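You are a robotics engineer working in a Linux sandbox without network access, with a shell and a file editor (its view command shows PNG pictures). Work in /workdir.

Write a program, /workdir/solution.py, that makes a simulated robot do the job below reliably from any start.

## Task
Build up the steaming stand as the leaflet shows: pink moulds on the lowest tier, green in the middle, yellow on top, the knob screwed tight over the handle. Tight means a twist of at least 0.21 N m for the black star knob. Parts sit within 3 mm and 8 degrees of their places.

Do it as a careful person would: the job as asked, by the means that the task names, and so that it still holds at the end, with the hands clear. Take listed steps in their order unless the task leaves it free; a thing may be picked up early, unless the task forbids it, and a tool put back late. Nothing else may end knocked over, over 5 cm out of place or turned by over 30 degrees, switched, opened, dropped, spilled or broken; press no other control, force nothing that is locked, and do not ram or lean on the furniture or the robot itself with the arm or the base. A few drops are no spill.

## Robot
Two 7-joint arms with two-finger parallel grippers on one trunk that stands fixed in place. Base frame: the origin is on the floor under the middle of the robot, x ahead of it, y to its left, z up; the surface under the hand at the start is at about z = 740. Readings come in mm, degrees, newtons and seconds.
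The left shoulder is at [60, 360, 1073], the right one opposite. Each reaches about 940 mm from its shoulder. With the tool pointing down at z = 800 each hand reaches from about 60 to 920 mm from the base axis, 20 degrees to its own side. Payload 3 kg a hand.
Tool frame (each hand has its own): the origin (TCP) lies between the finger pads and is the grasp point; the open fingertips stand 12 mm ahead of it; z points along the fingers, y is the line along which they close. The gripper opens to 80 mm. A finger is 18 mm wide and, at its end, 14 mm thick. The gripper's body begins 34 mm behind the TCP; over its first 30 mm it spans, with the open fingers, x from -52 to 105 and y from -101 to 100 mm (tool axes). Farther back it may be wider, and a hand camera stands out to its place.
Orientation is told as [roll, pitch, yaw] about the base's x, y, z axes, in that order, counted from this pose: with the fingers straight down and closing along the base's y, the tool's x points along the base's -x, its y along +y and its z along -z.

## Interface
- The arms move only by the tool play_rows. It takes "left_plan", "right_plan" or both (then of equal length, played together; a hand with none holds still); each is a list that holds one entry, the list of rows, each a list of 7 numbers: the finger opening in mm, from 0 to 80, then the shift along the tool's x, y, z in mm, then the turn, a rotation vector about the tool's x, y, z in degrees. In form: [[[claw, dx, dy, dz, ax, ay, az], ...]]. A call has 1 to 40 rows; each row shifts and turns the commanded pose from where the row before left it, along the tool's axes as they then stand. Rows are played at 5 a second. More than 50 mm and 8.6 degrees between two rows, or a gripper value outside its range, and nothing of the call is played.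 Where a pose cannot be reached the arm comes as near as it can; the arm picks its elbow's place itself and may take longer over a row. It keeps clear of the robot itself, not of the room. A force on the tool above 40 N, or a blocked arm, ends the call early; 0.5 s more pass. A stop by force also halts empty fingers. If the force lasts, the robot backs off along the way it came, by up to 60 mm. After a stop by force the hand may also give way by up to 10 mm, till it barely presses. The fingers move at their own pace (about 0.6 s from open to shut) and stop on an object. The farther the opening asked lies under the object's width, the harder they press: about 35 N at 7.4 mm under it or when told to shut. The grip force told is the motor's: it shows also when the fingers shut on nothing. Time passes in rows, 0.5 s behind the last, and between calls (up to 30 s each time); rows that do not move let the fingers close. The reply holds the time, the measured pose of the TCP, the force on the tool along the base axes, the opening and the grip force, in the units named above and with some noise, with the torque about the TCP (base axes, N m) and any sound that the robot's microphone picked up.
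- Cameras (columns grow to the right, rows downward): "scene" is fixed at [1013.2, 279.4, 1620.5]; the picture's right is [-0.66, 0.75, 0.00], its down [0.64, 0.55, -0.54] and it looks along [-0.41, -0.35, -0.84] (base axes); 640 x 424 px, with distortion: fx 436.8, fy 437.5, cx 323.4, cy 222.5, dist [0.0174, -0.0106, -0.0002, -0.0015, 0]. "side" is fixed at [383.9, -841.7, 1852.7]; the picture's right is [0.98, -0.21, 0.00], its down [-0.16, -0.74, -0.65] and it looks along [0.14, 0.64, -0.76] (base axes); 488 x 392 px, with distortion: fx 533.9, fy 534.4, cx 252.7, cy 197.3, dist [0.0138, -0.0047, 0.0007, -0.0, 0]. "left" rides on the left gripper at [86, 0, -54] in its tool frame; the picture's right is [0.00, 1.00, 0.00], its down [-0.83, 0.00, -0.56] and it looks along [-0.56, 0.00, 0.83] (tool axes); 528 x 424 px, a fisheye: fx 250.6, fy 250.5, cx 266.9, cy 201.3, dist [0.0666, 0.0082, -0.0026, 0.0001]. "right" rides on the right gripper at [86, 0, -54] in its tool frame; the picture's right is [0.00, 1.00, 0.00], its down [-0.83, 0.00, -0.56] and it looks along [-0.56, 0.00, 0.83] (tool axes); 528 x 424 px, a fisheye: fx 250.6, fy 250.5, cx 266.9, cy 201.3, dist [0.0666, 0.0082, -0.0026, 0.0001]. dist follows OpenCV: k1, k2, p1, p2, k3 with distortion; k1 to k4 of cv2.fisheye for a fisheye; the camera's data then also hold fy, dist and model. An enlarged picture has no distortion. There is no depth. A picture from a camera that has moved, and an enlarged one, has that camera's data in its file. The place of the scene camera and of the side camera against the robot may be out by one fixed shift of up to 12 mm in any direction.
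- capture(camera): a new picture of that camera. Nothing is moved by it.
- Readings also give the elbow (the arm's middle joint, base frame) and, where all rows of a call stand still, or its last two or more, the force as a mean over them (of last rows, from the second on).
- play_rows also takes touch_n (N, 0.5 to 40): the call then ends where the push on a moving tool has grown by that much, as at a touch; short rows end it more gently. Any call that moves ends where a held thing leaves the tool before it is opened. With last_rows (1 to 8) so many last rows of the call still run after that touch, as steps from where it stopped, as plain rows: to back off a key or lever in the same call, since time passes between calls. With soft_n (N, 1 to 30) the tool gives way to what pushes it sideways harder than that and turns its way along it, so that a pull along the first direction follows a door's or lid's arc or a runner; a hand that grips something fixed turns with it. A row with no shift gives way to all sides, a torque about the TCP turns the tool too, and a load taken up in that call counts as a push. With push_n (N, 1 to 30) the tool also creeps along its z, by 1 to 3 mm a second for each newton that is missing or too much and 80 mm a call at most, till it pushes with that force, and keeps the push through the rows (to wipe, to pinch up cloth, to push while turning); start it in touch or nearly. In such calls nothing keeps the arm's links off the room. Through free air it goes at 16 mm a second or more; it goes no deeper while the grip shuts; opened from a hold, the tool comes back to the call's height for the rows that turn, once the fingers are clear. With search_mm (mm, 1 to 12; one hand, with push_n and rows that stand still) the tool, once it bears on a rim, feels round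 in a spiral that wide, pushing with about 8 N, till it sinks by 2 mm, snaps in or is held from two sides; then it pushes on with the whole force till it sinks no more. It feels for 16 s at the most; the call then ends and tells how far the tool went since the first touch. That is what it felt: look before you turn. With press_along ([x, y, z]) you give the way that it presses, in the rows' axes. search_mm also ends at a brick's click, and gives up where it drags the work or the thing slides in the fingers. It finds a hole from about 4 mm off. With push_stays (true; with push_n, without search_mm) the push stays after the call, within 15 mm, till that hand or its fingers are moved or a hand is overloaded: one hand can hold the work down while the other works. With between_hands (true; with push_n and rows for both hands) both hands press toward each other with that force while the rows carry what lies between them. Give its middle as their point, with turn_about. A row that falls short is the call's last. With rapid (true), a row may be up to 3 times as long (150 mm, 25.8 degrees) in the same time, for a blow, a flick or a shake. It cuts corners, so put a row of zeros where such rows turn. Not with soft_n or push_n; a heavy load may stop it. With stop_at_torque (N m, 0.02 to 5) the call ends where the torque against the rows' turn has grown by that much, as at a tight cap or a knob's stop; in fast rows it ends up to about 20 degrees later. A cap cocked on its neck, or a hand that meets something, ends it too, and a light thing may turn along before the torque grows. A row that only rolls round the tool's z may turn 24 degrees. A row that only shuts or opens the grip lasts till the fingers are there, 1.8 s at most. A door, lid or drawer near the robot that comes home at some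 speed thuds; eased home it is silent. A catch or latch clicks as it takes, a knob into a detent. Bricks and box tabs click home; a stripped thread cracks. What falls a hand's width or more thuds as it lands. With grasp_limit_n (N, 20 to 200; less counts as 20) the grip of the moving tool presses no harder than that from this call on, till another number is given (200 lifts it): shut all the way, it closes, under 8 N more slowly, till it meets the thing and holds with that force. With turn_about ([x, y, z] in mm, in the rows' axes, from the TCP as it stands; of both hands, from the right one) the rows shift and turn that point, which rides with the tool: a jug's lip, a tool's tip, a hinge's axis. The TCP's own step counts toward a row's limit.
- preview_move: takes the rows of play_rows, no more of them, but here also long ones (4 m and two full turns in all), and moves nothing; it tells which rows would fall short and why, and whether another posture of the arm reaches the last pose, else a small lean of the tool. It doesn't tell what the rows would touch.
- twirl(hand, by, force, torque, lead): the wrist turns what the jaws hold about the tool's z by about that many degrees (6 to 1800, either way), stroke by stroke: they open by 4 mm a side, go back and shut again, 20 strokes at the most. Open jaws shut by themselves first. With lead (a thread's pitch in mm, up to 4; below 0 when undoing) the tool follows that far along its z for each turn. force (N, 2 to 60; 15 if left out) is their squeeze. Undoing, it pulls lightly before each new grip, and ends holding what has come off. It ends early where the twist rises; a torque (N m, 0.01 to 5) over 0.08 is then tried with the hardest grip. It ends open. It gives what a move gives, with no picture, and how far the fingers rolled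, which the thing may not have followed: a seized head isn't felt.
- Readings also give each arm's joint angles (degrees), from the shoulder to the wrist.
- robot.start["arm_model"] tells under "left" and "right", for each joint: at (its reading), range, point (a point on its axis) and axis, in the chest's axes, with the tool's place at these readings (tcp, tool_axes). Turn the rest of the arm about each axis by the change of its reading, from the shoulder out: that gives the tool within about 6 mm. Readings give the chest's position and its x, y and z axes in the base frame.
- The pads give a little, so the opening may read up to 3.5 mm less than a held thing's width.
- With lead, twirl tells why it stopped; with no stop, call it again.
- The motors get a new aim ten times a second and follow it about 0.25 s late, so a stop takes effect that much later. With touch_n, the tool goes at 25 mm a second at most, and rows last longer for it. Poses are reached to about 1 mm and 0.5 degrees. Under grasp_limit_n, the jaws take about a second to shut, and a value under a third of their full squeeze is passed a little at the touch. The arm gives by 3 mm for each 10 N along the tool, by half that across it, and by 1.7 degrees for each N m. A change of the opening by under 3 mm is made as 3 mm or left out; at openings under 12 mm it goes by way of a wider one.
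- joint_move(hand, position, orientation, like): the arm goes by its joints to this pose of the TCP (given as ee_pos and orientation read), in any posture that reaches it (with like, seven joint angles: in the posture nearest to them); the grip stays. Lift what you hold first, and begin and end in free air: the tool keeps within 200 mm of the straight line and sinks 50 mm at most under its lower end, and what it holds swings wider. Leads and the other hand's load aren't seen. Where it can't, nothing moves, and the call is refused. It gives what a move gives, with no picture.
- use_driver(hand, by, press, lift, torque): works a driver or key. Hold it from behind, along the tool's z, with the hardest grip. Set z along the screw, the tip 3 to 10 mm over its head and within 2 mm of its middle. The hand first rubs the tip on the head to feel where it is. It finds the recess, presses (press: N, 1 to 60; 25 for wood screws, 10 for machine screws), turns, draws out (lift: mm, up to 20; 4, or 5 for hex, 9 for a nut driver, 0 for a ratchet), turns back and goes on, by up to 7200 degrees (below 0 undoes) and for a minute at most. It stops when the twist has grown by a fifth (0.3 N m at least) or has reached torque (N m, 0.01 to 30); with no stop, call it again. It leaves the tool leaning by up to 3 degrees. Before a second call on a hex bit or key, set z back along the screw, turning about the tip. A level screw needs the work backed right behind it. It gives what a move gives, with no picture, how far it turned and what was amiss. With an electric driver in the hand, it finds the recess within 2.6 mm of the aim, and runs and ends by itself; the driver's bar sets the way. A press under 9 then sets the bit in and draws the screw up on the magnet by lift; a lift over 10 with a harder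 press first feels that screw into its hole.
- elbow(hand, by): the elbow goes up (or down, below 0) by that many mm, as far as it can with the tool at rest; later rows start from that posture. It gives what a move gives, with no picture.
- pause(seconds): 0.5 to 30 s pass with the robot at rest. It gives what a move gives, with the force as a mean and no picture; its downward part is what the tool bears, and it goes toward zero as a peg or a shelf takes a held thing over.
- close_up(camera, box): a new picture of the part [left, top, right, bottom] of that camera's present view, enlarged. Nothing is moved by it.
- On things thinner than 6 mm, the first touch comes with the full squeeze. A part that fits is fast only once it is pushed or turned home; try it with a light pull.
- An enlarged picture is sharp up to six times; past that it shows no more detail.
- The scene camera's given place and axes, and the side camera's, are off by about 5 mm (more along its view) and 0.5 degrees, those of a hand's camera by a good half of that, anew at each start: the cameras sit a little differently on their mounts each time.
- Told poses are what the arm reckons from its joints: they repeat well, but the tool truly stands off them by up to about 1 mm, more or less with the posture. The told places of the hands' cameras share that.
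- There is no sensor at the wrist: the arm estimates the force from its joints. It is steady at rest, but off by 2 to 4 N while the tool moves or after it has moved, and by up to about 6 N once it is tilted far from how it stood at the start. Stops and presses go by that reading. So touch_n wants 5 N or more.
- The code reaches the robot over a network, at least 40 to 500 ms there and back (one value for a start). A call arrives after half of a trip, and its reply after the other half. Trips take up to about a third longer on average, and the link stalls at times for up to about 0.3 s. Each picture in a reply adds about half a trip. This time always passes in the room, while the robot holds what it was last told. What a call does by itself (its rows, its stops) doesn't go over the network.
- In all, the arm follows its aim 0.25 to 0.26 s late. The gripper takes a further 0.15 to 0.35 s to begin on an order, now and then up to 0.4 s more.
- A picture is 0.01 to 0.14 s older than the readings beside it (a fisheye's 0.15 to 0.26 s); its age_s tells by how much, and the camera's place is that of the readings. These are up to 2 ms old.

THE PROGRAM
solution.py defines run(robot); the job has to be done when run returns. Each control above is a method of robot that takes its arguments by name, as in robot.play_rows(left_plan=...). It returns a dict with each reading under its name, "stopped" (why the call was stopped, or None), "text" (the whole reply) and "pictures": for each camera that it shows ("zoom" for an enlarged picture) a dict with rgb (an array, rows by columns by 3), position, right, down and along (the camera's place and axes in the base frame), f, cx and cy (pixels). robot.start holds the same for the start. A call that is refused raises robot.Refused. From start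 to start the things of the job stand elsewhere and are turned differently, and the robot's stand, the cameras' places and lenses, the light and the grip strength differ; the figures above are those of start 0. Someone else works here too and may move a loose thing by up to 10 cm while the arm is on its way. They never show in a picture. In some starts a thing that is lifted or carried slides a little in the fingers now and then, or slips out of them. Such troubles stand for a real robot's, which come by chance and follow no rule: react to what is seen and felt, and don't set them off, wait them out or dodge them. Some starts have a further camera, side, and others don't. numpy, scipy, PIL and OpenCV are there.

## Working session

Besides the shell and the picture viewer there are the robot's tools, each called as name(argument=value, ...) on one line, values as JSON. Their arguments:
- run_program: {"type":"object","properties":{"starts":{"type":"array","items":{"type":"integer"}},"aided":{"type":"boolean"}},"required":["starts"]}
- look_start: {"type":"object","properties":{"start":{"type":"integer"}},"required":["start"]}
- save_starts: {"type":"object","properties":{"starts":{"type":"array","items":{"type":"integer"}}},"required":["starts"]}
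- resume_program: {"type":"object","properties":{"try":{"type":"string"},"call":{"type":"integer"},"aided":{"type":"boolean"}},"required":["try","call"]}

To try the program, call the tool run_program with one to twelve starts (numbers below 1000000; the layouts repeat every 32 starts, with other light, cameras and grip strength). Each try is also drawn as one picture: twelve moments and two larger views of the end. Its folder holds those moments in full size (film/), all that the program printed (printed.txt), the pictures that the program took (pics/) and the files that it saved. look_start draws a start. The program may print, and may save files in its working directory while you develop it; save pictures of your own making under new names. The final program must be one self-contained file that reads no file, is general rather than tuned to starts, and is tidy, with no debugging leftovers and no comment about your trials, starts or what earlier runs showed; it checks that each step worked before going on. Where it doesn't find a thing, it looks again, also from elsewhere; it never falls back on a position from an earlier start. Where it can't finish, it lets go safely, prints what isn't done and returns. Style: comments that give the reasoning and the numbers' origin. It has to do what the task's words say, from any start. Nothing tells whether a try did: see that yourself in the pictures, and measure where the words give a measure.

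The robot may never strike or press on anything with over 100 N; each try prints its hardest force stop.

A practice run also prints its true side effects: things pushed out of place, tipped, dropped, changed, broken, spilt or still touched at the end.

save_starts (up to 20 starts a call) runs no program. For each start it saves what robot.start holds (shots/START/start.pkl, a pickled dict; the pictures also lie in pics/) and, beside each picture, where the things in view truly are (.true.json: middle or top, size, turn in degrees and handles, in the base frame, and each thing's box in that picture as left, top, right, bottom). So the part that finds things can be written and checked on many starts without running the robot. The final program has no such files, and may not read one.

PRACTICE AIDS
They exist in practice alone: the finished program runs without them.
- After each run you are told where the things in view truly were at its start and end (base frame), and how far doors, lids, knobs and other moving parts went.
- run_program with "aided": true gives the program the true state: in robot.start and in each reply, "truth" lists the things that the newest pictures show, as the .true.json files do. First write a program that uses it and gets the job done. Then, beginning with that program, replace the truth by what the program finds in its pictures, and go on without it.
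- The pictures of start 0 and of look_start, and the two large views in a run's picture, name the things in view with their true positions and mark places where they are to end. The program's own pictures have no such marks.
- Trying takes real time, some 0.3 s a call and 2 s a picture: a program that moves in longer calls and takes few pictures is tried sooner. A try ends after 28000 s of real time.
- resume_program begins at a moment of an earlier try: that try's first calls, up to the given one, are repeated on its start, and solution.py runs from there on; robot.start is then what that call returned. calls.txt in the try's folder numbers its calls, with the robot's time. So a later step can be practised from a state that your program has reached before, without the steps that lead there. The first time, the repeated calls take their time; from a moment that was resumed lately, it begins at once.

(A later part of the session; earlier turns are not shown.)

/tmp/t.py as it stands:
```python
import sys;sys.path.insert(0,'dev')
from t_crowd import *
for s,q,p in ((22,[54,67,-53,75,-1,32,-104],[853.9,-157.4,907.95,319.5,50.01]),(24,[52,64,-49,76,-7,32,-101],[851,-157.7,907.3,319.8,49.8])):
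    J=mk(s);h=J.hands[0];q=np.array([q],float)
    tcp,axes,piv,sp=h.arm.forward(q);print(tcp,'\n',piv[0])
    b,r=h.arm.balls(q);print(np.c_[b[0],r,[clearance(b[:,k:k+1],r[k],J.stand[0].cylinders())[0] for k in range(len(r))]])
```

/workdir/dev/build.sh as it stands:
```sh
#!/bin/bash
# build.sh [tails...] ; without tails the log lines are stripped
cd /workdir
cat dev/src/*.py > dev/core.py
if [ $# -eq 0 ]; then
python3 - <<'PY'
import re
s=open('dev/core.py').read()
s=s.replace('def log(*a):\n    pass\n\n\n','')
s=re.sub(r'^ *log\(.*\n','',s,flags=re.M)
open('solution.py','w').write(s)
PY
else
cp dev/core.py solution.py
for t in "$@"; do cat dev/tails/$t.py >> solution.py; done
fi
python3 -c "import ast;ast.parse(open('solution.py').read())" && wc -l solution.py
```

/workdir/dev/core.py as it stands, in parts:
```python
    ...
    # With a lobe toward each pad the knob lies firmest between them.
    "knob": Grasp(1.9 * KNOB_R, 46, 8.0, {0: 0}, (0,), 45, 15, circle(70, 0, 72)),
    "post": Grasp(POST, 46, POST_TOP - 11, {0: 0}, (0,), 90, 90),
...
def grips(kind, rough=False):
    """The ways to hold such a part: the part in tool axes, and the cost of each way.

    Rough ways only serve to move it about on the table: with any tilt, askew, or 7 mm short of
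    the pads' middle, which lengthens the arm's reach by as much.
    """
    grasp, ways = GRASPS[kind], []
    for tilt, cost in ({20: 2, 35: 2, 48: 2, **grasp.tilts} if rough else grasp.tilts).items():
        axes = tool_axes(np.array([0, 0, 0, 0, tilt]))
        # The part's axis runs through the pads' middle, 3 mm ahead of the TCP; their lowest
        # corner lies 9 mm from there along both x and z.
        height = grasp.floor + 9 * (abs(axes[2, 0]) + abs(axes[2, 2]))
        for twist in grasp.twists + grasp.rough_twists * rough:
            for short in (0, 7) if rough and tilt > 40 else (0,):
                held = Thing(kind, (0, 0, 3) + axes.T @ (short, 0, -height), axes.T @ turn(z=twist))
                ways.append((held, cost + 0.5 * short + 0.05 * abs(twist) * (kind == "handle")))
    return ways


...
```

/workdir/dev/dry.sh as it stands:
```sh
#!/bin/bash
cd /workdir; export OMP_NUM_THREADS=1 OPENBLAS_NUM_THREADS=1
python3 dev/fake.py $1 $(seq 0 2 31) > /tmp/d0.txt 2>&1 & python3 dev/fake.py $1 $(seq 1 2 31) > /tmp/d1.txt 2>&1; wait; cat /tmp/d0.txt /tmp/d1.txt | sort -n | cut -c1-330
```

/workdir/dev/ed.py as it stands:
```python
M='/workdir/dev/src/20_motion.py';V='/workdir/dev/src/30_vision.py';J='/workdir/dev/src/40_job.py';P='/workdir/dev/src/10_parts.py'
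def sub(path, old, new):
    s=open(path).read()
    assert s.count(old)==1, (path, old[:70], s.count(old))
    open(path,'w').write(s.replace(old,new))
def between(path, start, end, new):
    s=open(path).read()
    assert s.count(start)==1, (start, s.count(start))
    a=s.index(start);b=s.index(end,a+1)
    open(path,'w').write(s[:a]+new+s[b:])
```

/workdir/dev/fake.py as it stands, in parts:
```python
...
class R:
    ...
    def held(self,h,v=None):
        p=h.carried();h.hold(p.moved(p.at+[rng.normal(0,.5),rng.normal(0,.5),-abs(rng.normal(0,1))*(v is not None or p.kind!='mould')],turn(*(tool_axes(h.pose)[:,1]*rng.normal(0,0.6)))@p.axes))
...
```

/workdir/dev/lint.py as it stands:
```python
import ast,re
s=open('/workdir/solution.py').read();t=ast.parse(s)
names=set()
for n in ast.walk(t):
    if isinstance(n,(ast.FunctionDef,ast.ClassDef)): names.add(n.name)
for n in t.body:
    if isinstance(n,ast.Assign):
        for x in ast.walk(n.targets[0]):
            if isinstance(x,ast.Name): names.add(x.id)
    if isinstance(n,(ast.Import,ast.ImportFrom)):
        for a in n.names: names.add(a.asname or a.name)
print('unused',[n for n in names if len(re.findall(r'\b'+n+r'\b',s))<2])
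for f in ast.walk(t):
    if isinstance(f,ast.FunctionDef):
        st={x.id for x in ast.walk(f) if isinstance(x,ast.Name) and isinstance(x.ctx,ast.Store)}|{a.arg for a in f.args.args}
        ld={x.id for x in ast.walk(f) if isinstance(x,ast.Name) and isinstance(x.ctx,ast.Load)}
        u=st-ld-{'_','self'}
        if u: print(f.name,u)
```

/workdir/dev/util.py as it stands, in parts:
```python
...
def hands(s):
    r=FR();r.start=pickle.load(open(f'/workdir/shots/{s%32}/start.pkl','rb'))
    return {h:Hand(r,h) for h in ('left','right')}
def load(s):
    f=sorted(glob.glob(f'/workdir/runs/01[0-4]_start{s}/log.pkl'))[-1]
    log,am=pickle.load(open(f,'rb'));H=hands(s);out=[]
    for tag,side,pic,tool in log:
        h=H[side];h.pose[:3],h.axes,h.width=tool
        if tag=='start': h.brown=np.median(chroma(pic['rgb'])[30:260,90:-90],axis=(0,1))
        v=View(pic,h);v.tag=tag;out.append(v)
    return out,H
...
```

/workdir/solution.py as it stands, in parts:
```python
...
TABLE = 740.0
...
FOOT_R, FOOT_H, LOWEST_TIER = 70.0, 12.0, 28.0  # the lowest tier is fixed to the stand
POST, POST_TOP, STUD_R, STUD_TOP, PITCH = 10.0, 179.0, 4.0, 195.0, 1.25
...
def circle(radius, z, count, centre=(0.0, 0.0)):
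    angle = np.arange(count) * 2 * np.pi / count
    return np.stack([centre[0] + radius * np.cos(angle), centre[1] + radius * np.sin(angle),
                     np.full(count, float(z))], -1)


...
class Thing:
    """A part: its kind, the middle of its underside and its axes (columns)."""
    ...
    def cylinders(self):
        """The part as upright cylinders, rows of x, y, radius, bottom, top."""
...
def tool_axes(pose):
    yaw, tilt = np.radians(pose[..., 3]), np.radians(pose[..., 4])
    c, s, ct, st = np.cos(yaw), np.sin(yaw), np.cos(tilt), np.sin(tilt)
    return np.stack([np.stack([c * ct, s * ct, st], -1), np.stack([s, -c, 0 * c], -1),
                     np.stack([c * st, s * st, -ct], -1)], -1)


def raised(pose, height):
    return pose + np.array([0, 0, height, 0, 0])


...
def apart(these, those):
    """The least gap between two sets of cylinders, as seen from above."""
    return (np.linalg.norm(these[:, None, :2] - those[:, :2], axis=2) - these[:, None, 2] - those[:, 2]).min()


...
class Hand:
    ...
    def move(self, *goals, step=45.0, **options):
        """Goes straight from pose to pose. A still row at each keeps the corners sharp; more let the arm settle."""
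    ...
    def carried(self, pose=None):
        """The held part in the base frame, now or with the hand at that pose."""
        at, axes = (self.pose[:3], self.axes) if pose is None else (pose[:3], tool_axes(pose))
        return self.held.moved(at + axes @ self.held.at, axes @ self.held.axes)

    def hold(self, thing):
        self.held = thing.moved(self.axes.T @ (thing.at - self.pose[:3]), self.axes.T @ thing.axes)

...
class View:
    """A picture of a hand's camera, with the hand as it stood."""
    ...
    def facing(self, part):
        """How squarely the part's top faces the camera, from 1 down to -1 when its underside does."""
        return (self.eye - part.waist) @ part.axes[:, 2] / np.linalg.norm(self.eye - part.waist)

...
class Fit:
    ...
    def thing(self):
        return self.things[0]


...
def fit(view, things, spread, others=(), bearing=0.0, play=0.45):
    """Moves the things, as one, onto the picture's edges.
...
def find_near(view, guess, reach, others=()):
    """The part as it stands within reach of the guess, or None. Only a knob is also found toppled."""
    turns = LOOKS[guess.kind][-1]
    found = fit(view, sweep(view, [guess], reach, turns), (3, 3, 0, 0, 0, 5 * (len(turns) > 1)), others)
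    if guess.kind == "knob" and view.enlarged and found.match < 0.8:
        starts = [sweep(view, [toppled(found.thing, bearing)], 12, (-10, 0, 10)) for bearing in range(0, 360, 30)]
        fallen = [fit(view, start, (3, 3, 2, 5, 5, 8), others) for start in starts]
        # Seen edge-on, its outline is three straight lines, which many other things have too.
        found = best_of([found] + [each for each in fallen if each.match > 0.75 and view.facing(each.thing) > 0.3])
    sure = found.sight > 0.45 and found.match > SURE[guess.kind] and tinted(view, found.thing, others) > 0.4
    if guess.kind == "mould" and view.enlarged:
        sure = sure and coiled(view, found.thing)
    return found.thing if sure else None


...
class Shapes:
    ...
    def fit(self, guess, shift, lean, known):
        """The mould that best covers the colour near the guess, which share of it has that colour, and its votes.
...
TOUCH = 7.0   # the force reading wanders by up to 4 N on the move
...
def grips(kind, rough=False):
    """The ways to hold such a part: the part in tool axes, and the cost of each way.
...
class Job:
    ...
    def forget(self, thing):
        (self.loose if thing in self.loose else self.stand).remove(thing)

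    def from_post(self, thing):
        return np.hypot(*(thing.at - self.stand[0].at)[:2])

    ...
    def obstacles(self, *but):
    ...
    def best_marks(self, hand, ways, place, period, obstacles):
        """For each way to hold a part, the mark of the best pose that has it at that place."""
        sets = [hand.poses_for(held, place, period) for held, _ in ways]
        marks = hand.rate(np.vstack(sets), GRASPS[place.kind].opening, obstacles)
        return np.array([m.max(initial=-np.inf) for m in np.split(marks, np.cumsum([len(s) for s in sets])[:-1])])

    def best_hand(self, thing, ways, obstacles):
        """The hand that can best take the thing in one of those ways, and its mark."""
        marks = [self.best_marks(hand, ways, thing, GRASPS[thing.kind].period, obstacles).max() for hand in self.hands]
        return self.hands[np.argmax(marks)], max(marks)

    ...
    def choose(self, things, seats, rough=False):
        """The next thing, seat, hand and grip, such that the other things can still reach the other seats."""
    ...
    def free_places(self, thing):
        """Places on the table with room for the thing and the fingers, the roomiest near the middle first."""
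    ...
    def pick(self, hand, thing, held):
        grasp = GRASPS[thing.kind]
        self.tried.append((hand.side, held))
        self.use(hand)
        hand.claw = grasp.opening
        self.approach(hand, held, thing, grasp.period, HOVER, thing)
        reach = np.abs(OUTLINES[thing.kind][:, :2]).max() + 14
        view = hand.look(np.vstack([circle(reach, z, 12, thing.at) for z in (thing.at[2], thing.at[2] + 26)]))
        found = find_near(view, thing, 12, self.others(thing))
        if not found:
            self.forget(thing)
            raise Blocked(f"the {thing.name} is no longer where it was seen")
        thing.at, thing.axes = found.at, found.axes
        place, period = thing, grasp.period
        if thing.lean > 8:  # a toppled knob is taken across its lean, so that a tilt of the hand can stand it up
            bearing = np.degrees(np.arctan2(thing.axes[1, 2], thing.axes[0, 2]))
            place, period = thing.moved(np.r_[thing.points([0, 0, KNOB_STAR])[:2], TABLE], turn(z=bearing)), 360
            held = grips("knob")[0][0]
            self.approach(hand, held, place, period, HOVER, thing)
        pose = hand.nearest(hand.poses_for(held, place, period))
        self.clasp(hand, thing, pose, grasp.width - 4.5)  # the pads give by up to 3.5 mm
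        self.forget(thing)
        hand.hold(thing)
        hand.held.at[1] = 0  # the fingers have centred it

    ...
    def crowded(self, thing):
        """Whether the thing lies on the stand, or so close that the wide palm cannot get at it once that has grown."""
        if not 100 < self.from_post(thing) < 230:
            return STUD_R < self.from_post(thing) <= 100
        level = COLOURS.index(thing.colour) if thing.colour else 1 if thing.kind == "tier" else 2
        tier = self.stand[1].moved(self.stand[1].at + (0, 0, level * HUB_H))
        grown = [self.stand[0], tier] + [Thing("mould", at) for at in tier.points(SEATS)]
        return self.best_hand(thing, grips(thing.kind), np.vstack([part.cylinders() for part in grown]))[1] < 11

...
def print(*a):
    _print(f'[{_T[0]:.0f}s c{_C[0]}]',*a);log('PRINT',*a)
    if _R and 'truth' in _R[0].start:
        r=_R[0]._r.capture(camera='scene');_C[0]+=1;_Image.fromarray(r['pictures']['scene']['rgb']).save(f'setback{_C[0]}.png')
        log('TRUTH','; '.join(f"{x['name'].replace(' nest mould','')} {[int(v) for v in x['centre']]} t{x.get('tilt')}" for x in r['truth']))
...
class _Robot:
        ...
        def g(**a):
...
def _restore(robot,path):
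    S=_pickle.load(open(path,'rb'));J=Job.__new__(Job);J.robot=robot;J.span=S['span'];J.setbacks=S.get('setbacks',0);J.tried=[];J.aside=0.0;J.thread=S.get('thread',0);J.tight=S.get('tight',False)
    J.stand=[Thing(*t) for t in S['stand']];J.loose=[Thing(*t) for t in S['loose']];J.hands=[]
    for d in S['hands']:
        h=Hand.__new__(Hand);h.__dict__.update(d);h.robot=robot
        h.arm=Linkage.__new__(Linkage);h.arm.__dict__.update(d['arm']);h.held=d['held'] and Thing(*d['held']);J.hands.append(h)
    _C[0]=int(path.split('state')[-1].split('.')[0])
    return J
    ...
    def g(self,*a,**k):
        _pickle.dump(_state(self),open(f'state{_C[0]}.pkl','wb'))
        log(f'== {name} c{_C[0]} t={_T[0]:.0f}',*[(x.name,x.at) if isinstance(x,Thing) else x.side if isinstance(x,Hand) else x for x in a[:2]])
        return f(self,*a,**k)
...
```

```bash
cd /workdir/runs/054_start59; grep -n "^== \(pick\|relay\|carry\|right\|free\)\|PRINT\|NEWPLACE\|knob 1 m 0.[6-9]" log.txt | cut -c1-170 | head -70; ls state*.pkl | sort -V | tr '\n' ' ' | cut -c1-1500
```

```text
9:   NEWPLACE c4 t=6 steaming stand base [640. -36. 837.] tilt 0 nearest old 94.19
50:fit 21 right knob 1 m 0.97 s 1.0 at [875.65 -57.77 740.  ] yaw 9.54 lean 0.0 d [-0.21 -0.41  0.  ]
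58:== pick c32 t=73 left ('pink mould', array([829.04, 212.72, 740.  ]))
90:== pick c49 t=106 right ('pink mould', array([ 628.83, -303.7 ,  740.  ]))
121:PRINT Setback: a pink mould does not seem to sit in its ring.
123:== free_hands c67 t=138
160:== pick c85 t=178 left ('pink mould', array([ 461.2 , -160.56,  740.  ]))
197:== pick c102 t=212 left ('pink mould', array([755.2 , 213.92, 740.  ]))
252:== pick c128 t=265 right ('tier', array([ 907.17, -225.73,  740.  ]))
281:== pick c144 t=299 left ('green mould', array([742.02,  97.64, 740.  ]))
313:== pick c161 t=332 right ('green mould', array([ 702.99, -177.86,  740.  ]))
347:== pick c178 t=363 right ('green mould', array([661.38, 201.21, 740.  ]))
382:== pick c196 t=404 right ('green mould', array([ 781.56, -224.57,  740.  ]))
440:== relay c223 t=458 ('tier', array([908.98,  97.88, 740.  ]))
441:== pick c223 t=458 left ('tier', array([908.98,  97.88, 740.  ]))
455:== pick c234 t=486 right ('tier', array([360.,  60., 740.]))
458:   NEWPLACE c237 t=497 steaming tier [360.  60. 763.] tilt 0 nearest old 549.32
486:== pick c251 t=523 right ('yellow mould', array([ 604.  , -181.03,  740.  ]))
517:== pick c267 t=548 right ('yellow mould', array([ 713.35, -310.07,  740.  ]))
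550:== pick c283 t=578 left ('yellow mould', array([668.67, 126.72, 740.  ]))
586:== pick c300 t=609 left ('yellow mould', array([544.72, 119.29, 740.  ]))
650:== pick c328 t=664 left ('handle', array([521.37, -17.54, 740.  ]))
717:PRINT Setback: a mould has left its ring.
719:== free_hands c357 t=720
771:== relay c372 t=757 ('handle', array([639.4 , -34.87, 906.  ]))
772:== pick c372 t=757 left ('handle', array([639.4 , -34.87, 906.  ]))
788:== right c385 t=789 ('yellow mould', array([669.49, -79.19, 860.27]))
792:   NEWPLACE c388 t=800 wooden lifting handle [400.  39. 747.] tilt 0 nearest old 133.33
822:   NEWPLACE c410 t=849 yellow nest mould [481. 161. 753.] tilt 0 nearest old 74.89
858:== relay c418 t=868 ('yellow mould', array([682.1,   0.9, 854. ]))
859:== pick c418 t=868 left ('yellow mould', array([682.1,   0.9, 854. ]))
873:== relay c429 t=893 ('yellow mould', array([602.24,   5.69, 854.  ]))
874:== pick c429 t=893 right ('yellow mould', array([602.24,   5.69, 854.  ]))
877:   NEWPLACE c432 t=903 yellow nest mould [380. -81. 753.] tilt 0 nearest old 245.22
890:== relay c441 t=921 ('yellow mould', array([597.45, -74.16, 854.  ]))
891:== pick c441 t=921 right ('yellow mould', array([597.45, -74.16, 854.  ]))
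893:   NEWPLACE c443 t=926 yellow nest mould [ 441. -200.  753.] tilt 0 nearest old 133.72
906:== relay c452 t=945 ('tier', array([639.78, -36.63, 860.  ]))
907:== pick c452 t=945 right ('tier', array([639.78, -36.63, 860.  ]))
909:   NEWPLACE c454 t=948 yellow nest mould [360. 141. 753.] tilt 0 nearest old 122.64
924:   NEWPLACE c466 t=974 steaming tier [ 760. -259.  763.] tilt 0 nearest old 150.66
952:== right c474 t=992 ('green mould', array([590.85,   1.96, 814.78]))
982:   NEWPLACE c499 t=1063 green nest mould [724. 204. 753.] tilt 0 nearest old 64.03
1011:== right c509 t=1086 ('green mould', array([601.96, -87.2 , 815.74]))
1041:   NEWPLACE c533 t=1146 green nest mould [ 544. -285.  753.] tilt 0 nearest old 191.09
1070:== right c543 t=1167 ('green mould', array([684.18, -80.01, 813.26]))
1103:   NEWPLACE c568 t=1234 green nest mould [605. 205. 753.] tilt 0 nearest old 55.08
1124:== right c576 t=1250 ('yellow mould', array([462.5, 160. , 757.5]))
1146:== right c588 t=1279 ('green mould', array([702.5, 200. , 757.5]))
1167:== right c600 t=1305 ('green mould', array([ 522.5, -280. ,  757.5]))
1188:== right c612 t=1331 ('green mould', array([582.5, 200. , 757.5]))
1209:== pick c624 t=1359 left ('green mould', array([723.89, 203.55, 740.  ]))
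1242:== pick c640 t=1386 right ('green mould', array([ 543.69, -284.85,  740.  ]))
1279:== pick c657 t=1421 right ('green mould', array([604.28, 204.21, 740.  ]))
1337:== pick c683 t=1476 right ('tier', array([ 760., -260.,  740.]))
1365:== pick c699 t=1506 right ('yellow mould', array([380., -80., 740.]))
1396:== pick c715 t=1534 right ('yellow mould', array([360., 140., 740.]))
1429:== pick c731 t=1564 left ('yellow mould', array([ 440., -200.,  740.]))
1465:== pick c748 t=1598 left ('yellow mould', array([481.35, 160.05, 740.  ]))
1527:== pick c774 t=1650 right ('handle', array([400.,  40., 740.]))
1584:== relay c802 t=1705 ('knob', array([876.13, -57.8 , 740.  ]))
1585:PRINT Setback: no grip can put the knob on.
1587:== free_hands c803 t=1705
1731:fit 401 right knob 1 m 0.67 s 0.1 at [645.81 -34.98 745.32] yaw 158.59 lean 42.37 d [0.91 1.35 0.02]
1744:fit 414 right knob 1 m 0.68 s 0.11 at [645.85 -34.63 745.29] yaw 159.15 lean 42.28 d [ 1.59  2.07 -0.01]
1757:fit 427 right knob 1 m 0.67 s 0.1 at [645.84 -35.16 745.34] yaw 158.9 lean 42.58 d [1.35 1.7  0.04]
1873:fit 531 right knob 1 m 0.61 s 1.0 at [660.86 305.21 743.54] yaw 85.62 lean 43.15 d [ 3.93 -4.52 -1.76]
1897:fit 552 right knob 1 m 0.72 s 1.0 at [ 759.38 -531.49  743.84] yaw -77.35 lean 39.91 d [ 2.92  3.2  -1.46]
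2125:fit 756 left knob 1 m 0.68 s 1.0 at [828.78 499.44 743.89] yaw 83.84 lean 43.1 d [ 1.63 -4.22 -1.41]
2536:== relay c907 t=1867 ('knob', array([876.58, -57.81, 740.  ]))
state32.pkl state49.pkl state67.pkl state71.pkl state85.pkl state102.pkl state118.pkl state128.pkl state134.pkl state144.pkl state161.pkl state178.pkl state196.pkl state213.pkl state223.pkl state234.pkl state241.pkl state251.pkl state267.pkl state283.pkl state300.pkl state316.pkl state328.pkl state334.pkl state344.pkl state357.pkl state360.pkl state372.pkl state385.pkl state408.pkl state418.pkl state429.pkl state441.pkl state452.pkl state464.pkl state474.pkl state497.pkl state509.pkl state531.pkl state543.pkl state566.pkl state576.pkl state588.pkl state600.pkl state612.pkl state624.pkl state640.pkl state657.pkl state673.pkl state683.pkl state689.pkl state699.pkl state715.pkl state731.pkl state748.pkl state764.pkl state774.pkl state780.pkl state790.pkl state802.pkl state803.pkl state806.pkl state907.pkl state908.pkl state919.pkl state1020.pkl state1021.pkl state1026.pkl state1127.pkl state1128.pkl state1135.pkl state1236.pkl state1237.pkl state1242.pkl state1339.pkl state1340.pkl state1345.pkl state1449.pkl state1450.pkl 
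```

```bash
cd /workdir/runs/054_start59; sed -n 650,718p log.txt | cut -c1-230
```

```text
== pick c328 t=664 left ('handle', array([521.37, -17.54, 740.  ]))
  play c329 left 29  -> [518.6  -18.9  813.31  25.46  44.9 ] w 55.4 F [-1.2  0.7  1.2] J [ 36  33  13 118 -81  49 -42] 
   WATCH c330 base [640. -36.] -87.0 tier:z883 t0 y1 | tier:z837 t0 y0
fit 175 left handle 1 m 0.72 s 1.0 at [521.03 -17.61 740.  ] yaw 37.69 lean 0.0 d [ 0.91 -0.07  0.  ]
  play c331 left 5  -> [519.7  -18.3  796.91  26.06  44.9 ] w 55.4 F [-1.   1.1  0.6] J [ 36  35  12 116 -82  49 -41] 
  play c332 left 5 {'touch_n': 7.0} -> [519.1  -18.5  757.31  25.63  44.9 ] w 55.4 F [-0.6  1.2  3.1] J [ 37  40  11 114 -85  49 -37] 
  play c333 left 1  -> [519.2  -18.4  757.21  25.6   45.3 ] w 24.4 F [-0.6  1.8  2.5] J [ 37  41  11 114 -85  49 -37] 
  play c334 left 1  -> [519.2  -18.4  757.21  25.6   45.3 ] w 24.4 F [-0.5  1.8  2.3] J [ 37  41  11 114 -85  49 -37] 
== slide_on c334 t=679 left
  play c335 left 16  -> [592.8  -11.5  964.61  -9.45  45.2 ] w 24.4 F [-2.3  3.6  1.9] J [ 23  17  10 120 -90  19 -76] 
   WATCH c336 BAD base [640. -36.] -87.0 tier:z883 t0 y-6 | g0:dz5 t16 dyaw24 | g3:dz6 t24 dyaw-19 | g2:dz6 t16 dyaw19 | g1:dz0 t0 dyaw-24 | tier:z837 t0 y0 | y3:dz0 t0 dyaw8 | y0:dz5 t22 dyaw36 | y2:dz0 t0 dyaw-16 | y1:dz0 t0 dya
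fit 176 left handle 1 m 0.53 s 0.73 at [594.92 -11.75 941.1 ] yaw 3.52 lean 0.57 d [ 0.17 -0.03 -6.29]
fit 177 left handle 1 m 0.78 s 0.7 at [591.6  -11.14 945.37] yaw 3.23 lean 17.98 d [-3.16  0.58 -2.03]
   WATCH c337 BAD base [640. -36.] -87.0 tier:z883 t0 y-6 | g0:dz5 t16 dyaw0 | g3:dz6 t24 dyaw0 | g2:dz6 t16 dyaw0 | tier:z837 t0 y0 | y0:dz5 t22 dyaw0
fit 178 left post 1 m 0.95 s 0.89 at [639.92 -36.49 740.  ] yaw 4.17 lean 0.0 d [ 1.9   2.29 -0.  ]
fit 179 left post 1 m 0.42 s 0.88 at [633.4  -37.99 740.  ] yaw 2.67 lean 0.0 d [ 0.38 -1.7  -0.  ]
  play c338 left 9  -> [635.   -36.1  957.31  -8.82  63.  ] w 24.4 F [-2.8  4.4  3.1] J [  27   24   10  112 -122   31  -44] 
  play c339 left 5 {'touch_n': 7.0} -> [635.8  -35.7  927.71  -8.9   63.4 ] w 24.4 F [-1.2  6.2  2.8] J [  27   28   10  111 -126   33  -40] 
left 0 3.02
  play c340 left 14 {'touch_n': 7.0} -> [635.8  -35.5  922.51  -8.9   63.4 ] w 24.4 F [-1.5  5.2  3.3] J [  27   28   10  111 -127   34  -40] 
slid [ 0.65  0.28 -2.16]
  play c341 left 1  -> [635.8  -35.3  921.21  -8.9   63.4 ] w 55.4 F [-1.5  5.5  2.3] J [  27   28   10  111 -127   34  -40] 
  play c342 left 1  -> [635.8  -35.4  921.31  -8.9   63.4 ] w 55.4 F [-1.6  5.6  2.2] J [  27   28   10  111 -127   34  -40] 
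  play c343 left 5  -> [636.4  -35.6  964.41  -8.9   63.4 ] w 55.4 F [-1.3  5.2  2.1] J [  27   24   10  112 -122   31  -45] 
   WATCH c344 BAD base [640. -36.] -87.0 tier:z883 t0 y-6 | g0:dz5 t16 dyaw0 | g3:dz6 t24 dyaw0 | g2:dz6 t16 dyaw-1 | tier:z837 t0 y0 | y0:dz5 t22 dyaw0 | handle:z913 t0 y0
fit 180 left handle 1 m 0.69 s 0.78 at [640.54 -36.34 904.51] yaw 3.06 lean 0.44 d [ 0.61  0.15 -1.49]
on 0.69 [ 0.61  0.15 -1.49] 0.44 0.15
== inspect c344 t=695
  play c345 left 19  -> [ 710.3  -108.3  1024.71  -45.23   14.7 ] w 55.4 F [-0.9  2.8  1.1] J [  11   49   40   65  -30   61 -177] 
   WATCH c346 BAD base [640. -36.] -87.0 tier:z883 t0 y-6 | g0:dz5 t16 dyaw0 | g3:dz6 t24 dyaw0 | g2:dz6 t16 dyaw0 | tier:z837 t0 y0 | y0:dz5 t22 dyaw0 | handle:z913 t0 y0
  play c347 left 17  -> [765.9   90.4  949.31  44.98 -15.  ] w 55.4 F [0.2 2.1 0.5] J [   4   55   26   56   -8   79 -113] 
   WATCH c348 BAD base [640. -36.] -87.0 tier:z883 t0 y-6 | g0:dz5 t16 dyaw0 | g3:dz6 t24 dyaw0 | g2:dz6 t16 dyaw0 | tier:z837 t0 y0 | y0:dz5 t22 dyaw0 | handle:z913 t0 y0
  play c349 left 16  -> [514.2   89.8  950.11 134.97 -14.7 ] w 55.4 F [1.3 2.9 0.2] J [  7   2  23 140   7  23 -21] 
   WATCH c350 BAD base [640. -36.] -87.0 tier:z883 t0 y-6 | g0:dz5 t16 dyaw0 | g3:dz6 t24 dyaw0 | g2:dz6 t16 dyaw0 | tier:z837 t0 y0 | y0:dz5 t22 dyaw0 | handle:z913 t0 y0
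  play c351 left 14  -> [ 485.1  -125.7   949.61  209.95  -15.  ] w 55.4 F [-0.7  0.9  0.1] J [ 38  24  16 105 -27  52  99] 
   WATCH c352 BAD base [640. -36.] -87.0 tier:z883 t0 y-6 | g0:dz5 t16 dyaw0 | g3:dz6 t24 dyaw0 | g2:dz6 t16 dyaw0 | tier:z837 t0 y0 | y0:dz5 t22 dyaw0 | handle:z913 t0 y0
  play c353 left 25  -> [ 378.8   499.2  1051.51  180.1    -0.1 ] w 55.4 F [0.  1.  0.6] J [ 10 -41 -32 154 -23  64  -4] 
  play c354 left 5  -> [ 378.9   499.4  1049.81  180.1    -0.1 ] w 55.4 F [-0.5  1.4  0.6] J [ 10 -41 -32 154 -23  64  -4] 
   CALL joint_move {'hand': 'left', 'position': [380.0, 500.0, 1050.0], 'orientation': [0, 0, 0], 'like': [-9.965167337654316, -35.513082384393336, -13.138340569392193, 154.87106418676882, -8.750729735255886, 60.21688290675894, -1
   WATCH c356 BAD base [640. -36.] -87.0 tier:z883 t0 y-6 | g0:dz5 t16 dyaw0 | g3:dz6 t24 dyaw0 | g2:dz6 t16 dyaw0 | tier:z837 t0 y0 | y0:dz5 t22 dyaw0 | handle:z913 t0 y0
   AROUND shapes356 [(-45, 32), (44, 62), (134, 62), (-150, 62)] green [684, -77, 826] t16; green [602, -82, 827] t24; green [596, 2, 827] t16; yellow [674, -78, 872] t22
fit 181 left tier 5 m 0.62 s 0.45 at [637.59 -38.68 860.01] yaw -92.83 lean 2.29 d [-2.7  -1.48  0.01]
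fit 182 left tier 1 m 0.61 s 0.2 at [635.2  -36.32 860.  ] yaw -90.31 lean 1.23 d [-5.08  0.87  0.  ]
fit 183 left tier 5 m 0.63 s 0.47 at [638.01 -34.69 860.  ] yaw -92.88 lean 1.69 d [-2.27  2.5   0.  ]
shape yellow [675.95 -76.65 854.  ] share 0.98 lean 18.98 off [ 0.05 -2.01  4.81]
   gain 176.6
shape yellow [679.97   3.25 854.  ] share 0.97 lean 0.6 off [ 2.19 -1.8  -0.27]
shape yellow [600.07   7.27 854.  ] share 0.99 lean 1.46 off [ 2.37 -0.71  0.26]
shape yellow [596.05 -72.63 854.  ] share 0.99 lean 1.56 off [ 1.92 -1.83  0.31]
search yellow share 0.98 waist [675.89 -78.59 876.13] axis [0.31 0.   0.95] lean 18.23
   face 0.95 True
shape green [594.73   4.59 808.  ] share 0.95 lean 15.08 off [ 2.38 -2.47  3.78]
   gain 96.8
shape green [599.63 -75.26 808.  ] share 0.89 lean 24.53 off [ 2.07 -5.7   4.  ]
   gain 73.0
shape green [679.48 -70.37 808.  ] share 0.79 lean 32.55 off [ 3.65 -4.74  3.81]
   gain 34.8
shape green [674.58   9.48 808.  ] share 0.92 lean 1.47 off [ 4.2  -3.33 -0.58]
search green share 0.95 waist [596.6    1.59 830.24] axis [0.25 0.03 0.97] lean 14.89
   face 0.3 True
search green share 0.89 waist [601.96 -81.08 830.35] axis [0.04 0.42 0.91] lean 24.88
search green share 0.8 waist [682.98 -75.02 828.98] axis [-0.13  0.49  0.86] lean 30.78
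   face 0.71 True
shape pink [675.57   7.99 762.  ] share 0.88 lean 2.42 off [ 2.05 -1.27 -0.73]
shape pink [595.67   3.93 762.  ] share 0.92 lean 0.35 off [ 2.7  -2.14 -0.48]
shape pink [599.73 -75.97 762.  ] share 0.9 lean 9.24 off [ 0.9  -2.66 -3.99]
shape pink [679.63 -71.91 762.  ] share 0.8 lean 3.47 off [ 2.63 -2.31 -0.25]
PRINT Setback: a mould has left its ring.
TRUTH steaming stand base [640, -36, 837] t0; pink [602, -78, 775] t0; pink [682, -74, 775] t0; pink [599, 2, 775] t0; pink [678, 6, 775] t0; steaming tier [640, -36, 883] t0; green [684, -77, 826] t16; green [602, -82, 827] t24; 
```

```bash
cd /workdir/dev; python3 - <<'EOF'
from ed import *
sub(V,'each.match > 0.75 and view.facing','each.match > 0.8 and view.facing')
sub(J,'''        """Whether the thing lies on the stand, or so close that the wide palm cannot get at it once that has grown."""
        if not 100 < self.from_post(thing) < 230:
            return STUD_R < self.from_post(thing) <= 100
''','''        """Whether the thing lies on the stand, or where the palm or the arm cannot get at it once that has grown."""
        if self.from_post(thing) <= 100:
            return self.from_post(thing) > STUD_R
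''')
sub(J,'''        self.forget(thing)
        hand.hold(thing)
        hand.held.at[1] = 0  # the fingers have centred it
''','''        self.forget(thing)
        hand.hold(thing)
        hand.held.at[1] = 0  # the fingers have centred it
        if thing.at[2] < TABLE + FOOT_H:
            self.draw_out(hand)

    def draw_out(self, hand):
        """Slides the held part 8 mm clear of the stand's rings, which it might otherwise strike on its way up."""
        part, stand = hand.carried(), np.vstack([thing.cylinders() for thing in self.stand])
        outward = np.r_[(part.at - self.stand[0].at)[:2] / self.from_post(part), 0, 0, 0]
        far = next((far for far in range(0, 80, 4) if apart(part.cylinders() + far * outward, stand) > 8), 80)
        if far:
            hand.move(raised(hand.pose + far * outward, 4), touch_n=TOUCH)
''')
EOF
cd ..; dev/build.sh debug; cat > /tmp/t59.py <<'EOF'
import sys,pickle,time;sys.path.insert(0,'/workdir')
import os;os.chdir('/tmp')
import solution as S,numpy as np
for n in (32,328):
    J=S._restore(None,f'/workdir/runs/054_start59/state{n}.pkl');J.doubted=[]
    for t in J.loose:
        t0=time.time();c=J.crowded(t);dt=time.time()-t0
        st=np.vstack([x.cylinders() for x in J.stand])
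        print(n,t.name,t.at[:2].round(),'from post %.0f'%J.from_post(t),'crowded',c,'%.2fs'%dt,'apart %.1f'%S.apart(t.cylinders(),st),bool(J.choose([t],J.free_places(t),rough=True)) if c else '')
EOF
python3 /tmp/t59.py; nproc; grep -n "fit 552\|fit 756\|fit 531" runs/054_start59/log.txt | head -3; python3 - <<'EOF'
import sys;sys.path.insert(0,'/workdir/dev')
from util import *
H=hands(0)
for n in (531,552,756):
    p,tool,side,mount,bias,brown,things,spread,others,bearing=pickle.load(open(f'/workdir/runs/054_start59/fit{n:03d}.pkl','rb'))
    h=H[side];h.pose[:3],h.axes,h.width=tool;h.mount,h.bias,h.brown=mount,bias,brown
    v=View(p,h);r=fit(v,[Thing(*things[0])],spread);print(n,r.match,v.facing(r.thing))
EOF
```

```text
2111 solution.py
32 pink mould [ 461. -163.] from post 217 crowded False 0.09s apart 103.8 
32 pink mould [ 629. -304.] from post 267 crowded False 0.06s apart 169.3 
32 pink mould [829. 213.] from post 315 crowded False 0.05s apart 200.6 
32 pink mould [755. 213.] from post 276 crowded False 0.06s apart 164.4 
32 tier [909.  99.] from post 304 crowded True 0.04s apart 140.0 True
32 tier [ 907. -226.] from post 331 crowded False 0.04s apart 157.8 
32 green mould [ 702. -180.] from post 158 crowded False 0.07s apart 50.7 
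32 green mould [ 782. -225.] from post 238 crowded False 0.06s apart 124.5 
32 green mould [742.  98.] from post 171 crowded False 0.06s apart 56.9 
32 green mould [661. 201.] from post 239 crowded False 0.06s apart 137.8 
32 yellow mould [ 602. -183.] from post 150 crowded False 0.08s apart 46.5 
32 yellow mould [ 713. -310.] from post 284 crowded False 0.05s apart 180.6 
32 yellow mould [669. 127.] from post 167 crowded False 0.08s apart 63.7 
32 yellow mould [545. 120.] from post 181 crowded False 0.08s apart 69.9 
32 knob [876. -58.] from post 240 crowded True 0.02s apart 151.1 False
32 handle [521. -17.] from post 116 crowded False 0.03s apart -6.3 
328 knob [876. -58.] from post 238 crowded True 0.02s apart 148.8 False
328 handle [521. -18.] from post 119 crowded False 0.03s apart -5.0 
2
1873:fit 531 right knob 1 m 0.61 s 1.0 at [660.86 305.21 743.54] yaw 85.62 lean 43.15 d [ 3.93 -4.52 -1.76]
1897:fit 552 right knob 1 m 0.72 s 1.0 at [ 759.38 -531.49  743.84] yaw -77.35 lean 39.91 d [ 2.92  3.2  -1.46]
2125:fit 756 left knob 1 m 0.68 s 1.0 at [828.78 499.44 743.89] yaw 83.84 lean 43.1 d [ 1.63 -4.22 -1.41]
531 0.6055555555555555 0.004343206782372844
552 0.7222222222222222 0.004334882372182527
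756 0.6775956284153005 0.0022789701935090824
```

```bash
cd /workdir; cat > /tmp/t59b.py <<'EOF'
import sys,pickle,time;sys.path.insert(0,'/workdir')
import os;os.chdir('/tmp')
import solution as S,numpy as np
np.set_printoptions(precision=1,suppress=True,linewidth=200)
for n in (32,128,144,223,251,802):
    J=S._restore(None,f'/workdir/runs/054_start59/state{n}.pkl');J.doubted=[]
    k=[t for t in J.loose if t.kind=='knob'][0];ways=S.grips('knob',True)
    st=np.vstack([x.cylinders() for x in J.stand])
    print(n,len(J.stand),'span',np.array(J.span),'places',len(J.free_places(k)))
    for h in J.hands:
        print('  ',h.side,'none',J.best_marks(h,ways,k,45,np.array([[0,0,1,740,741.]])),'stand',J.best_marks(h,ways,k,45,st),'all',J.best_marks(h,ways,k,45,J.obstacles(k)))
print([round(np.degrees(np.arctan2(g.axes[0,2],-g.axes[2,2]))) for g,_ in ways])
EOF
python3 /tmp/t59b.py
```

```text
32 2 span [-310.1  213.1  908.5] places 5
   right none [-inf 16.6 -inf -inf -inf] stand [-inf -inf -inf -inf -inf] all [-inf -inf -inf -inf -inf]
   left none [-inf -inf -inf -inf -inf] stand [-inf -inf -inf -inf -inf] all [-inf -inf -inf -inf -inf]
128 6 span [-310.1  213.9  909. ] places 5
   right none [-inf 16.6 -inf -inf -inf] stand [-inf -inf -inf -inf -inf] all [-inf -inf -inf -inf -inf]
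   left none [-inf -inf -inf -inf -inf] stand [-inf -inf -inf -inf -inf] all [-inf -inf -inf -inf -inf]
144 7 span [-310.1  213.9  909. ] places 5
   right none [-inf 16.6 -inf -inf -inf] stand [-inf -inf -inf -inf -inf] all [-inf -inf -inf -inf -inf]
   left none [-inf -inf -inf -inf -inf] stand [-inf -inf -inf -inf -inf] all [-inf -inf -inf -inf -inf]
223 11 span [-310.1  213.9  909. ] places 5
   right none [-inf 16.6 -inf -inf -inf] stand [-inf -inf -inf -inf -inf] all [-inf -inf -inf -inf -inf]
   left none [-inf -inf -inf -inf -inf] stand [-inf -inf -inf -inf -inf] all [-inf -inf -inf -inf -inf]
251 12 span [-310.1  213.9  909. ] places 5
   right none [-inf 16.6 -inf -inf -inf] stand [-inf -inf -inf -inf -inf] all [-inf -inf -inf -inf -inf]
   left none [-inf -inf -inf -inf -inf] stand [-inf -inf -inf -inf -inf] all [-inf -inf -inf -inf -inf]
802 17 span [-310.1  213.9  909. ] places 5
   right none [-inf 16.5 -inf -inf -inf] stand [-inf -inf -inf -inf -inf] all [-inf -inf -inf -inf -inf]
   left none [-inf -inf -inf -inf -inf] stand [-inf -inf -inf -inf -inf] all [-inf -inf -inf -inf -inf]
[20, 35, 48, 48, 0]
```

```bash
cd /workdir; cat > /tmp/t59c.py <<'EOF'
import sys,pickle,time;sys.path.insert(0,'/workdir')
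import os;os.chdir('/tmp')
import solution as S,numpy as np
np.set_printoptions(precision=1,suppress=True,linewidth=200)
J=S._restore(None,f'/workdir/runs/054_start59/state32.pkl');J.doubted=[]
k=[t for t in J.loose if t.kind=='knob'][0]
def way(tilt,short):
    axes=S.tool_axes(np.array([0,0,0,0,tilt]));height=8+9*(abs(axes[2,0])+abs(axes[2,2]))
    return S.Thing('knob',(0,0,3)+axes.T@(short,0,-height),axes.T),0
T=(20,25,30,35,40,44,48)
st=np.vstack([x.cylinders() for x in J.stand])
for h in J.hands:
  for short in (0,7):
    ways=[way(t,short) for t in T]
    print(h.side,short,'none',J.best_marks(h,ways,k,15,np.array([[0,0,1,740,741.]])),'stand',J.best_marks(h,ways,k,15,st),'p45',J.best_marks(h,ways,k,45,st))
ways=S.grips('knob',True)
for R in (42,84):
  print(R,[(tuple(s[:2].round().astype(int).tolist()),round(float(J.best_hand(k,ways,st+np.r_[s,0,0])[1]),1)) for s in S.circle(R,0,16)])
# map of stand places from which the knob cannot be taken, with or without a 42 mm shift
for y in range(60,-160,-20):
    print('%5d'%y,''.join('.' if np.isfinite(J.best_hand(k,ways,st+np.r_[x-640,y+36,0,0,0])[1]) else '#' for x in range(620,800,10)))
EOF
python3 /tmp/t59c.py
```

```text
right 0 none [-inf -inf 15.2 17.1 18.  16.8 17.1] stand [-inf -inf -inf 13.  18.  -inf 13.4] p45 [-inf -inf -inf -inf 14.7 -inf -inf]
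right 7 none [-inf -inf 17.3 18.8 19.  18.2 18.4] stand [-inf -inf 12.4 17.3 19.  18.2 12.7] p45 [-inf -inf -inf -inf 19.  18.2 -inf]
left 0 none [-inf -inf -inf -inf -inf -inf -inf] stand [-inf -inf -inf -inf -inf -inf -inf] p45 [-inf -inf -inf -inf -inf -inf -inf]
left 7 none [-inf -inf -inf -inf -inf -inf -inf] stand [-inf -inf -inf -inf -inf -inf -inf] p45 [-inf -inf -inf -inf -inf -inf -inf]
42 [((42, 0), -inf), ((39, 16), 9.6), ((30, 30), 16.6), ((16, 39), 16.6), ((0, 42), 16.6), ((-16, 39), 16.6), ((-30, 30), 16.6), ((-39, 16), 16.6), ((-42, 0), 13.8), ((-39, -16), -inf), ((-30, -30), -inf), ((-16, -39), -inf), ((0, -42), -inf), ((16, -39), -inf), ((30, -30), -inf), ((39, -16), -inf)]
84 [((84, 0), -inf), ((78, 32), 16.6), ((59, 59), 16.6), ((32, 78), 16.6), ((0, 84), 16.6), ((-32, 78), 16.6), ((-59, 59), 16.6), ((-78, 32), 16.6), ((-84, 0), 16.6), ((-78, -32), -inf), ((-59, -59), -inf), ((-32, -78), -inf), ((0, -84), -inf), ((32, -78), -inf), ((59, -59), -inf), ((78, -32), -inf)]
   60 ..................
   40 ................##
   20 .............#####
    0 ............######
  -20 ............######
  -40 ##################
  -60 ##################
  -80 ##################
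 -100 ##################
 -120 ##################
 -140 ##################
```

```bash
cd /workdir/dev; python3 - <<'EOF'
from ed import *
sub(J,'''45, 15, circle(70, 0, 72)),''','''45, 15, circle(70, 0, 72), (-15, 15)),''')
sub(J,'''({20: 2, 35: 2, 48: 2, **grasp.tilts} if rough''','''({20: 2, 35: 2, 40: 2, 48: 2, **grasp.tilts} if rough''')
EOF
cd ..; dev/build.sh debug; python3 /tmp/t59.py | grep knob; timeout 560 dev/dry.sh 1 | cut -c1-200
```

```text
2111 solution.py
32 knob [876. -58.] from post 240 crowded True 0.02s apart 151.1 True
328 knob [876. -58.] from post 238 crowded True 0.02s apart 148.8 False
0 ok gap 0.4 (handle slide_on/put_on/advance right [655. -28. 921. 270.  35.] [655. -28. 921. 270.  35.]) slack 19 rows 896 cpu 17  17
1 ok gap 1.1 (handle) slack 10 rows 782 cpu 17  16
2 ok gap 0.9 (handle) slack 11 rows 837 cpu 17  16
3 ok gap 1.7 (handle) slack 17 rows 1008 cpu 19  18
4 ok gap 1.4 (handle) slack 12 rows 964 cpu 21 ['[carry [-30.  30.]]'] 19
5 ok gap 1.4 (handle) slack 10 rows 880 cpu 16  16
6 ok gap 0.7 (handle) slack 14 rows 904 cpu 18  17
7 ok gap 1.3 (handle) slack 8 rows 956 cpu 18  17
8 ok gap 1.0 (handle) slack 10 rows 878 cpu 16  16
9 ok gap 0.8 (handle) slack 8 rows 892 cpu 16  17
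10 ok gap 0.8 (handle) slack 14 rows 932 cpu 17  16
11 ok gap 1.0 (handle) slack 18 rows 815 cpu 15  16
12 ok gap 1.2 (handle) slack 17 rows 885 cpu 16  16
13 ok gap 1.8 (handle) slack 17 rows 888 cpu 16  16
14 ok gap 0.7 (handle) slack 16 rows 892 cpu 16  16
15 ok gap 1.4 (handle) slack 11 rows 958 cpu 15  16
16 ok gap 1.3 (handle) slack 15 rows 884 cpu 16  17
17 ok gap 0.7 (handle) slack 17 rows 933 cpu 17  17
18 ok gap 0.9 (handle) slack 15 rows 964 cpu 18  18
19 ok gap 0.8 (handle) slack 14 rows 814 cpu 17  16
20 ok gap 1.3 (handle) slack 11 rows 934 cpu 18  17
21 ok gap 1.2 (handle) slack 16 rows 836 cpu 16  16
22 ok gap 0.9 (handle) slack 18 rows 855 cpu 17  16
23 ok gap 1.2 (handle) slack 13 rows 788 cpu 17  16
24 ok gap 0.6 (handle) slack 16 rows 878 cpu 18  16
25 ok gap 1.0 (handle) slack 8 rows 898 cpu 17  16
26 ok gap 1.1 (handle) slack 14 rows 941 cpu 18  17
27 ok gap 1.6 (handle) slack 7 rows 954 cpu 20 ['[carry [-39.  16.]]'] 19
28 ok gap 1.0 (handle) slack 6 rows 860 cpu 19  17
29 ok gap 1.1 (handle) slack 15 rows 910 cpu 18  16
30 ok gap 0.9 (handle) slack 16 rows 915 cpu 19  18
31 ok gap 0.5 (tier slide_on/put_on/advance right [748.  -3. 896. 347.  35.] [748.  -3. 896. 347.  35.]) slack 6 rows 824 cpu 17  16
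```

```bash
cd /workdir; dev/build.sh; python3 dev/lint.py; awk 'length>120' solution.py | head; cp solution.py dev/bak/final_b.py; rm -rf dev/bak/src_c15; cp -r dev/src dev/bak/src_c15
```

```text
1956 solution.py
unused []
```

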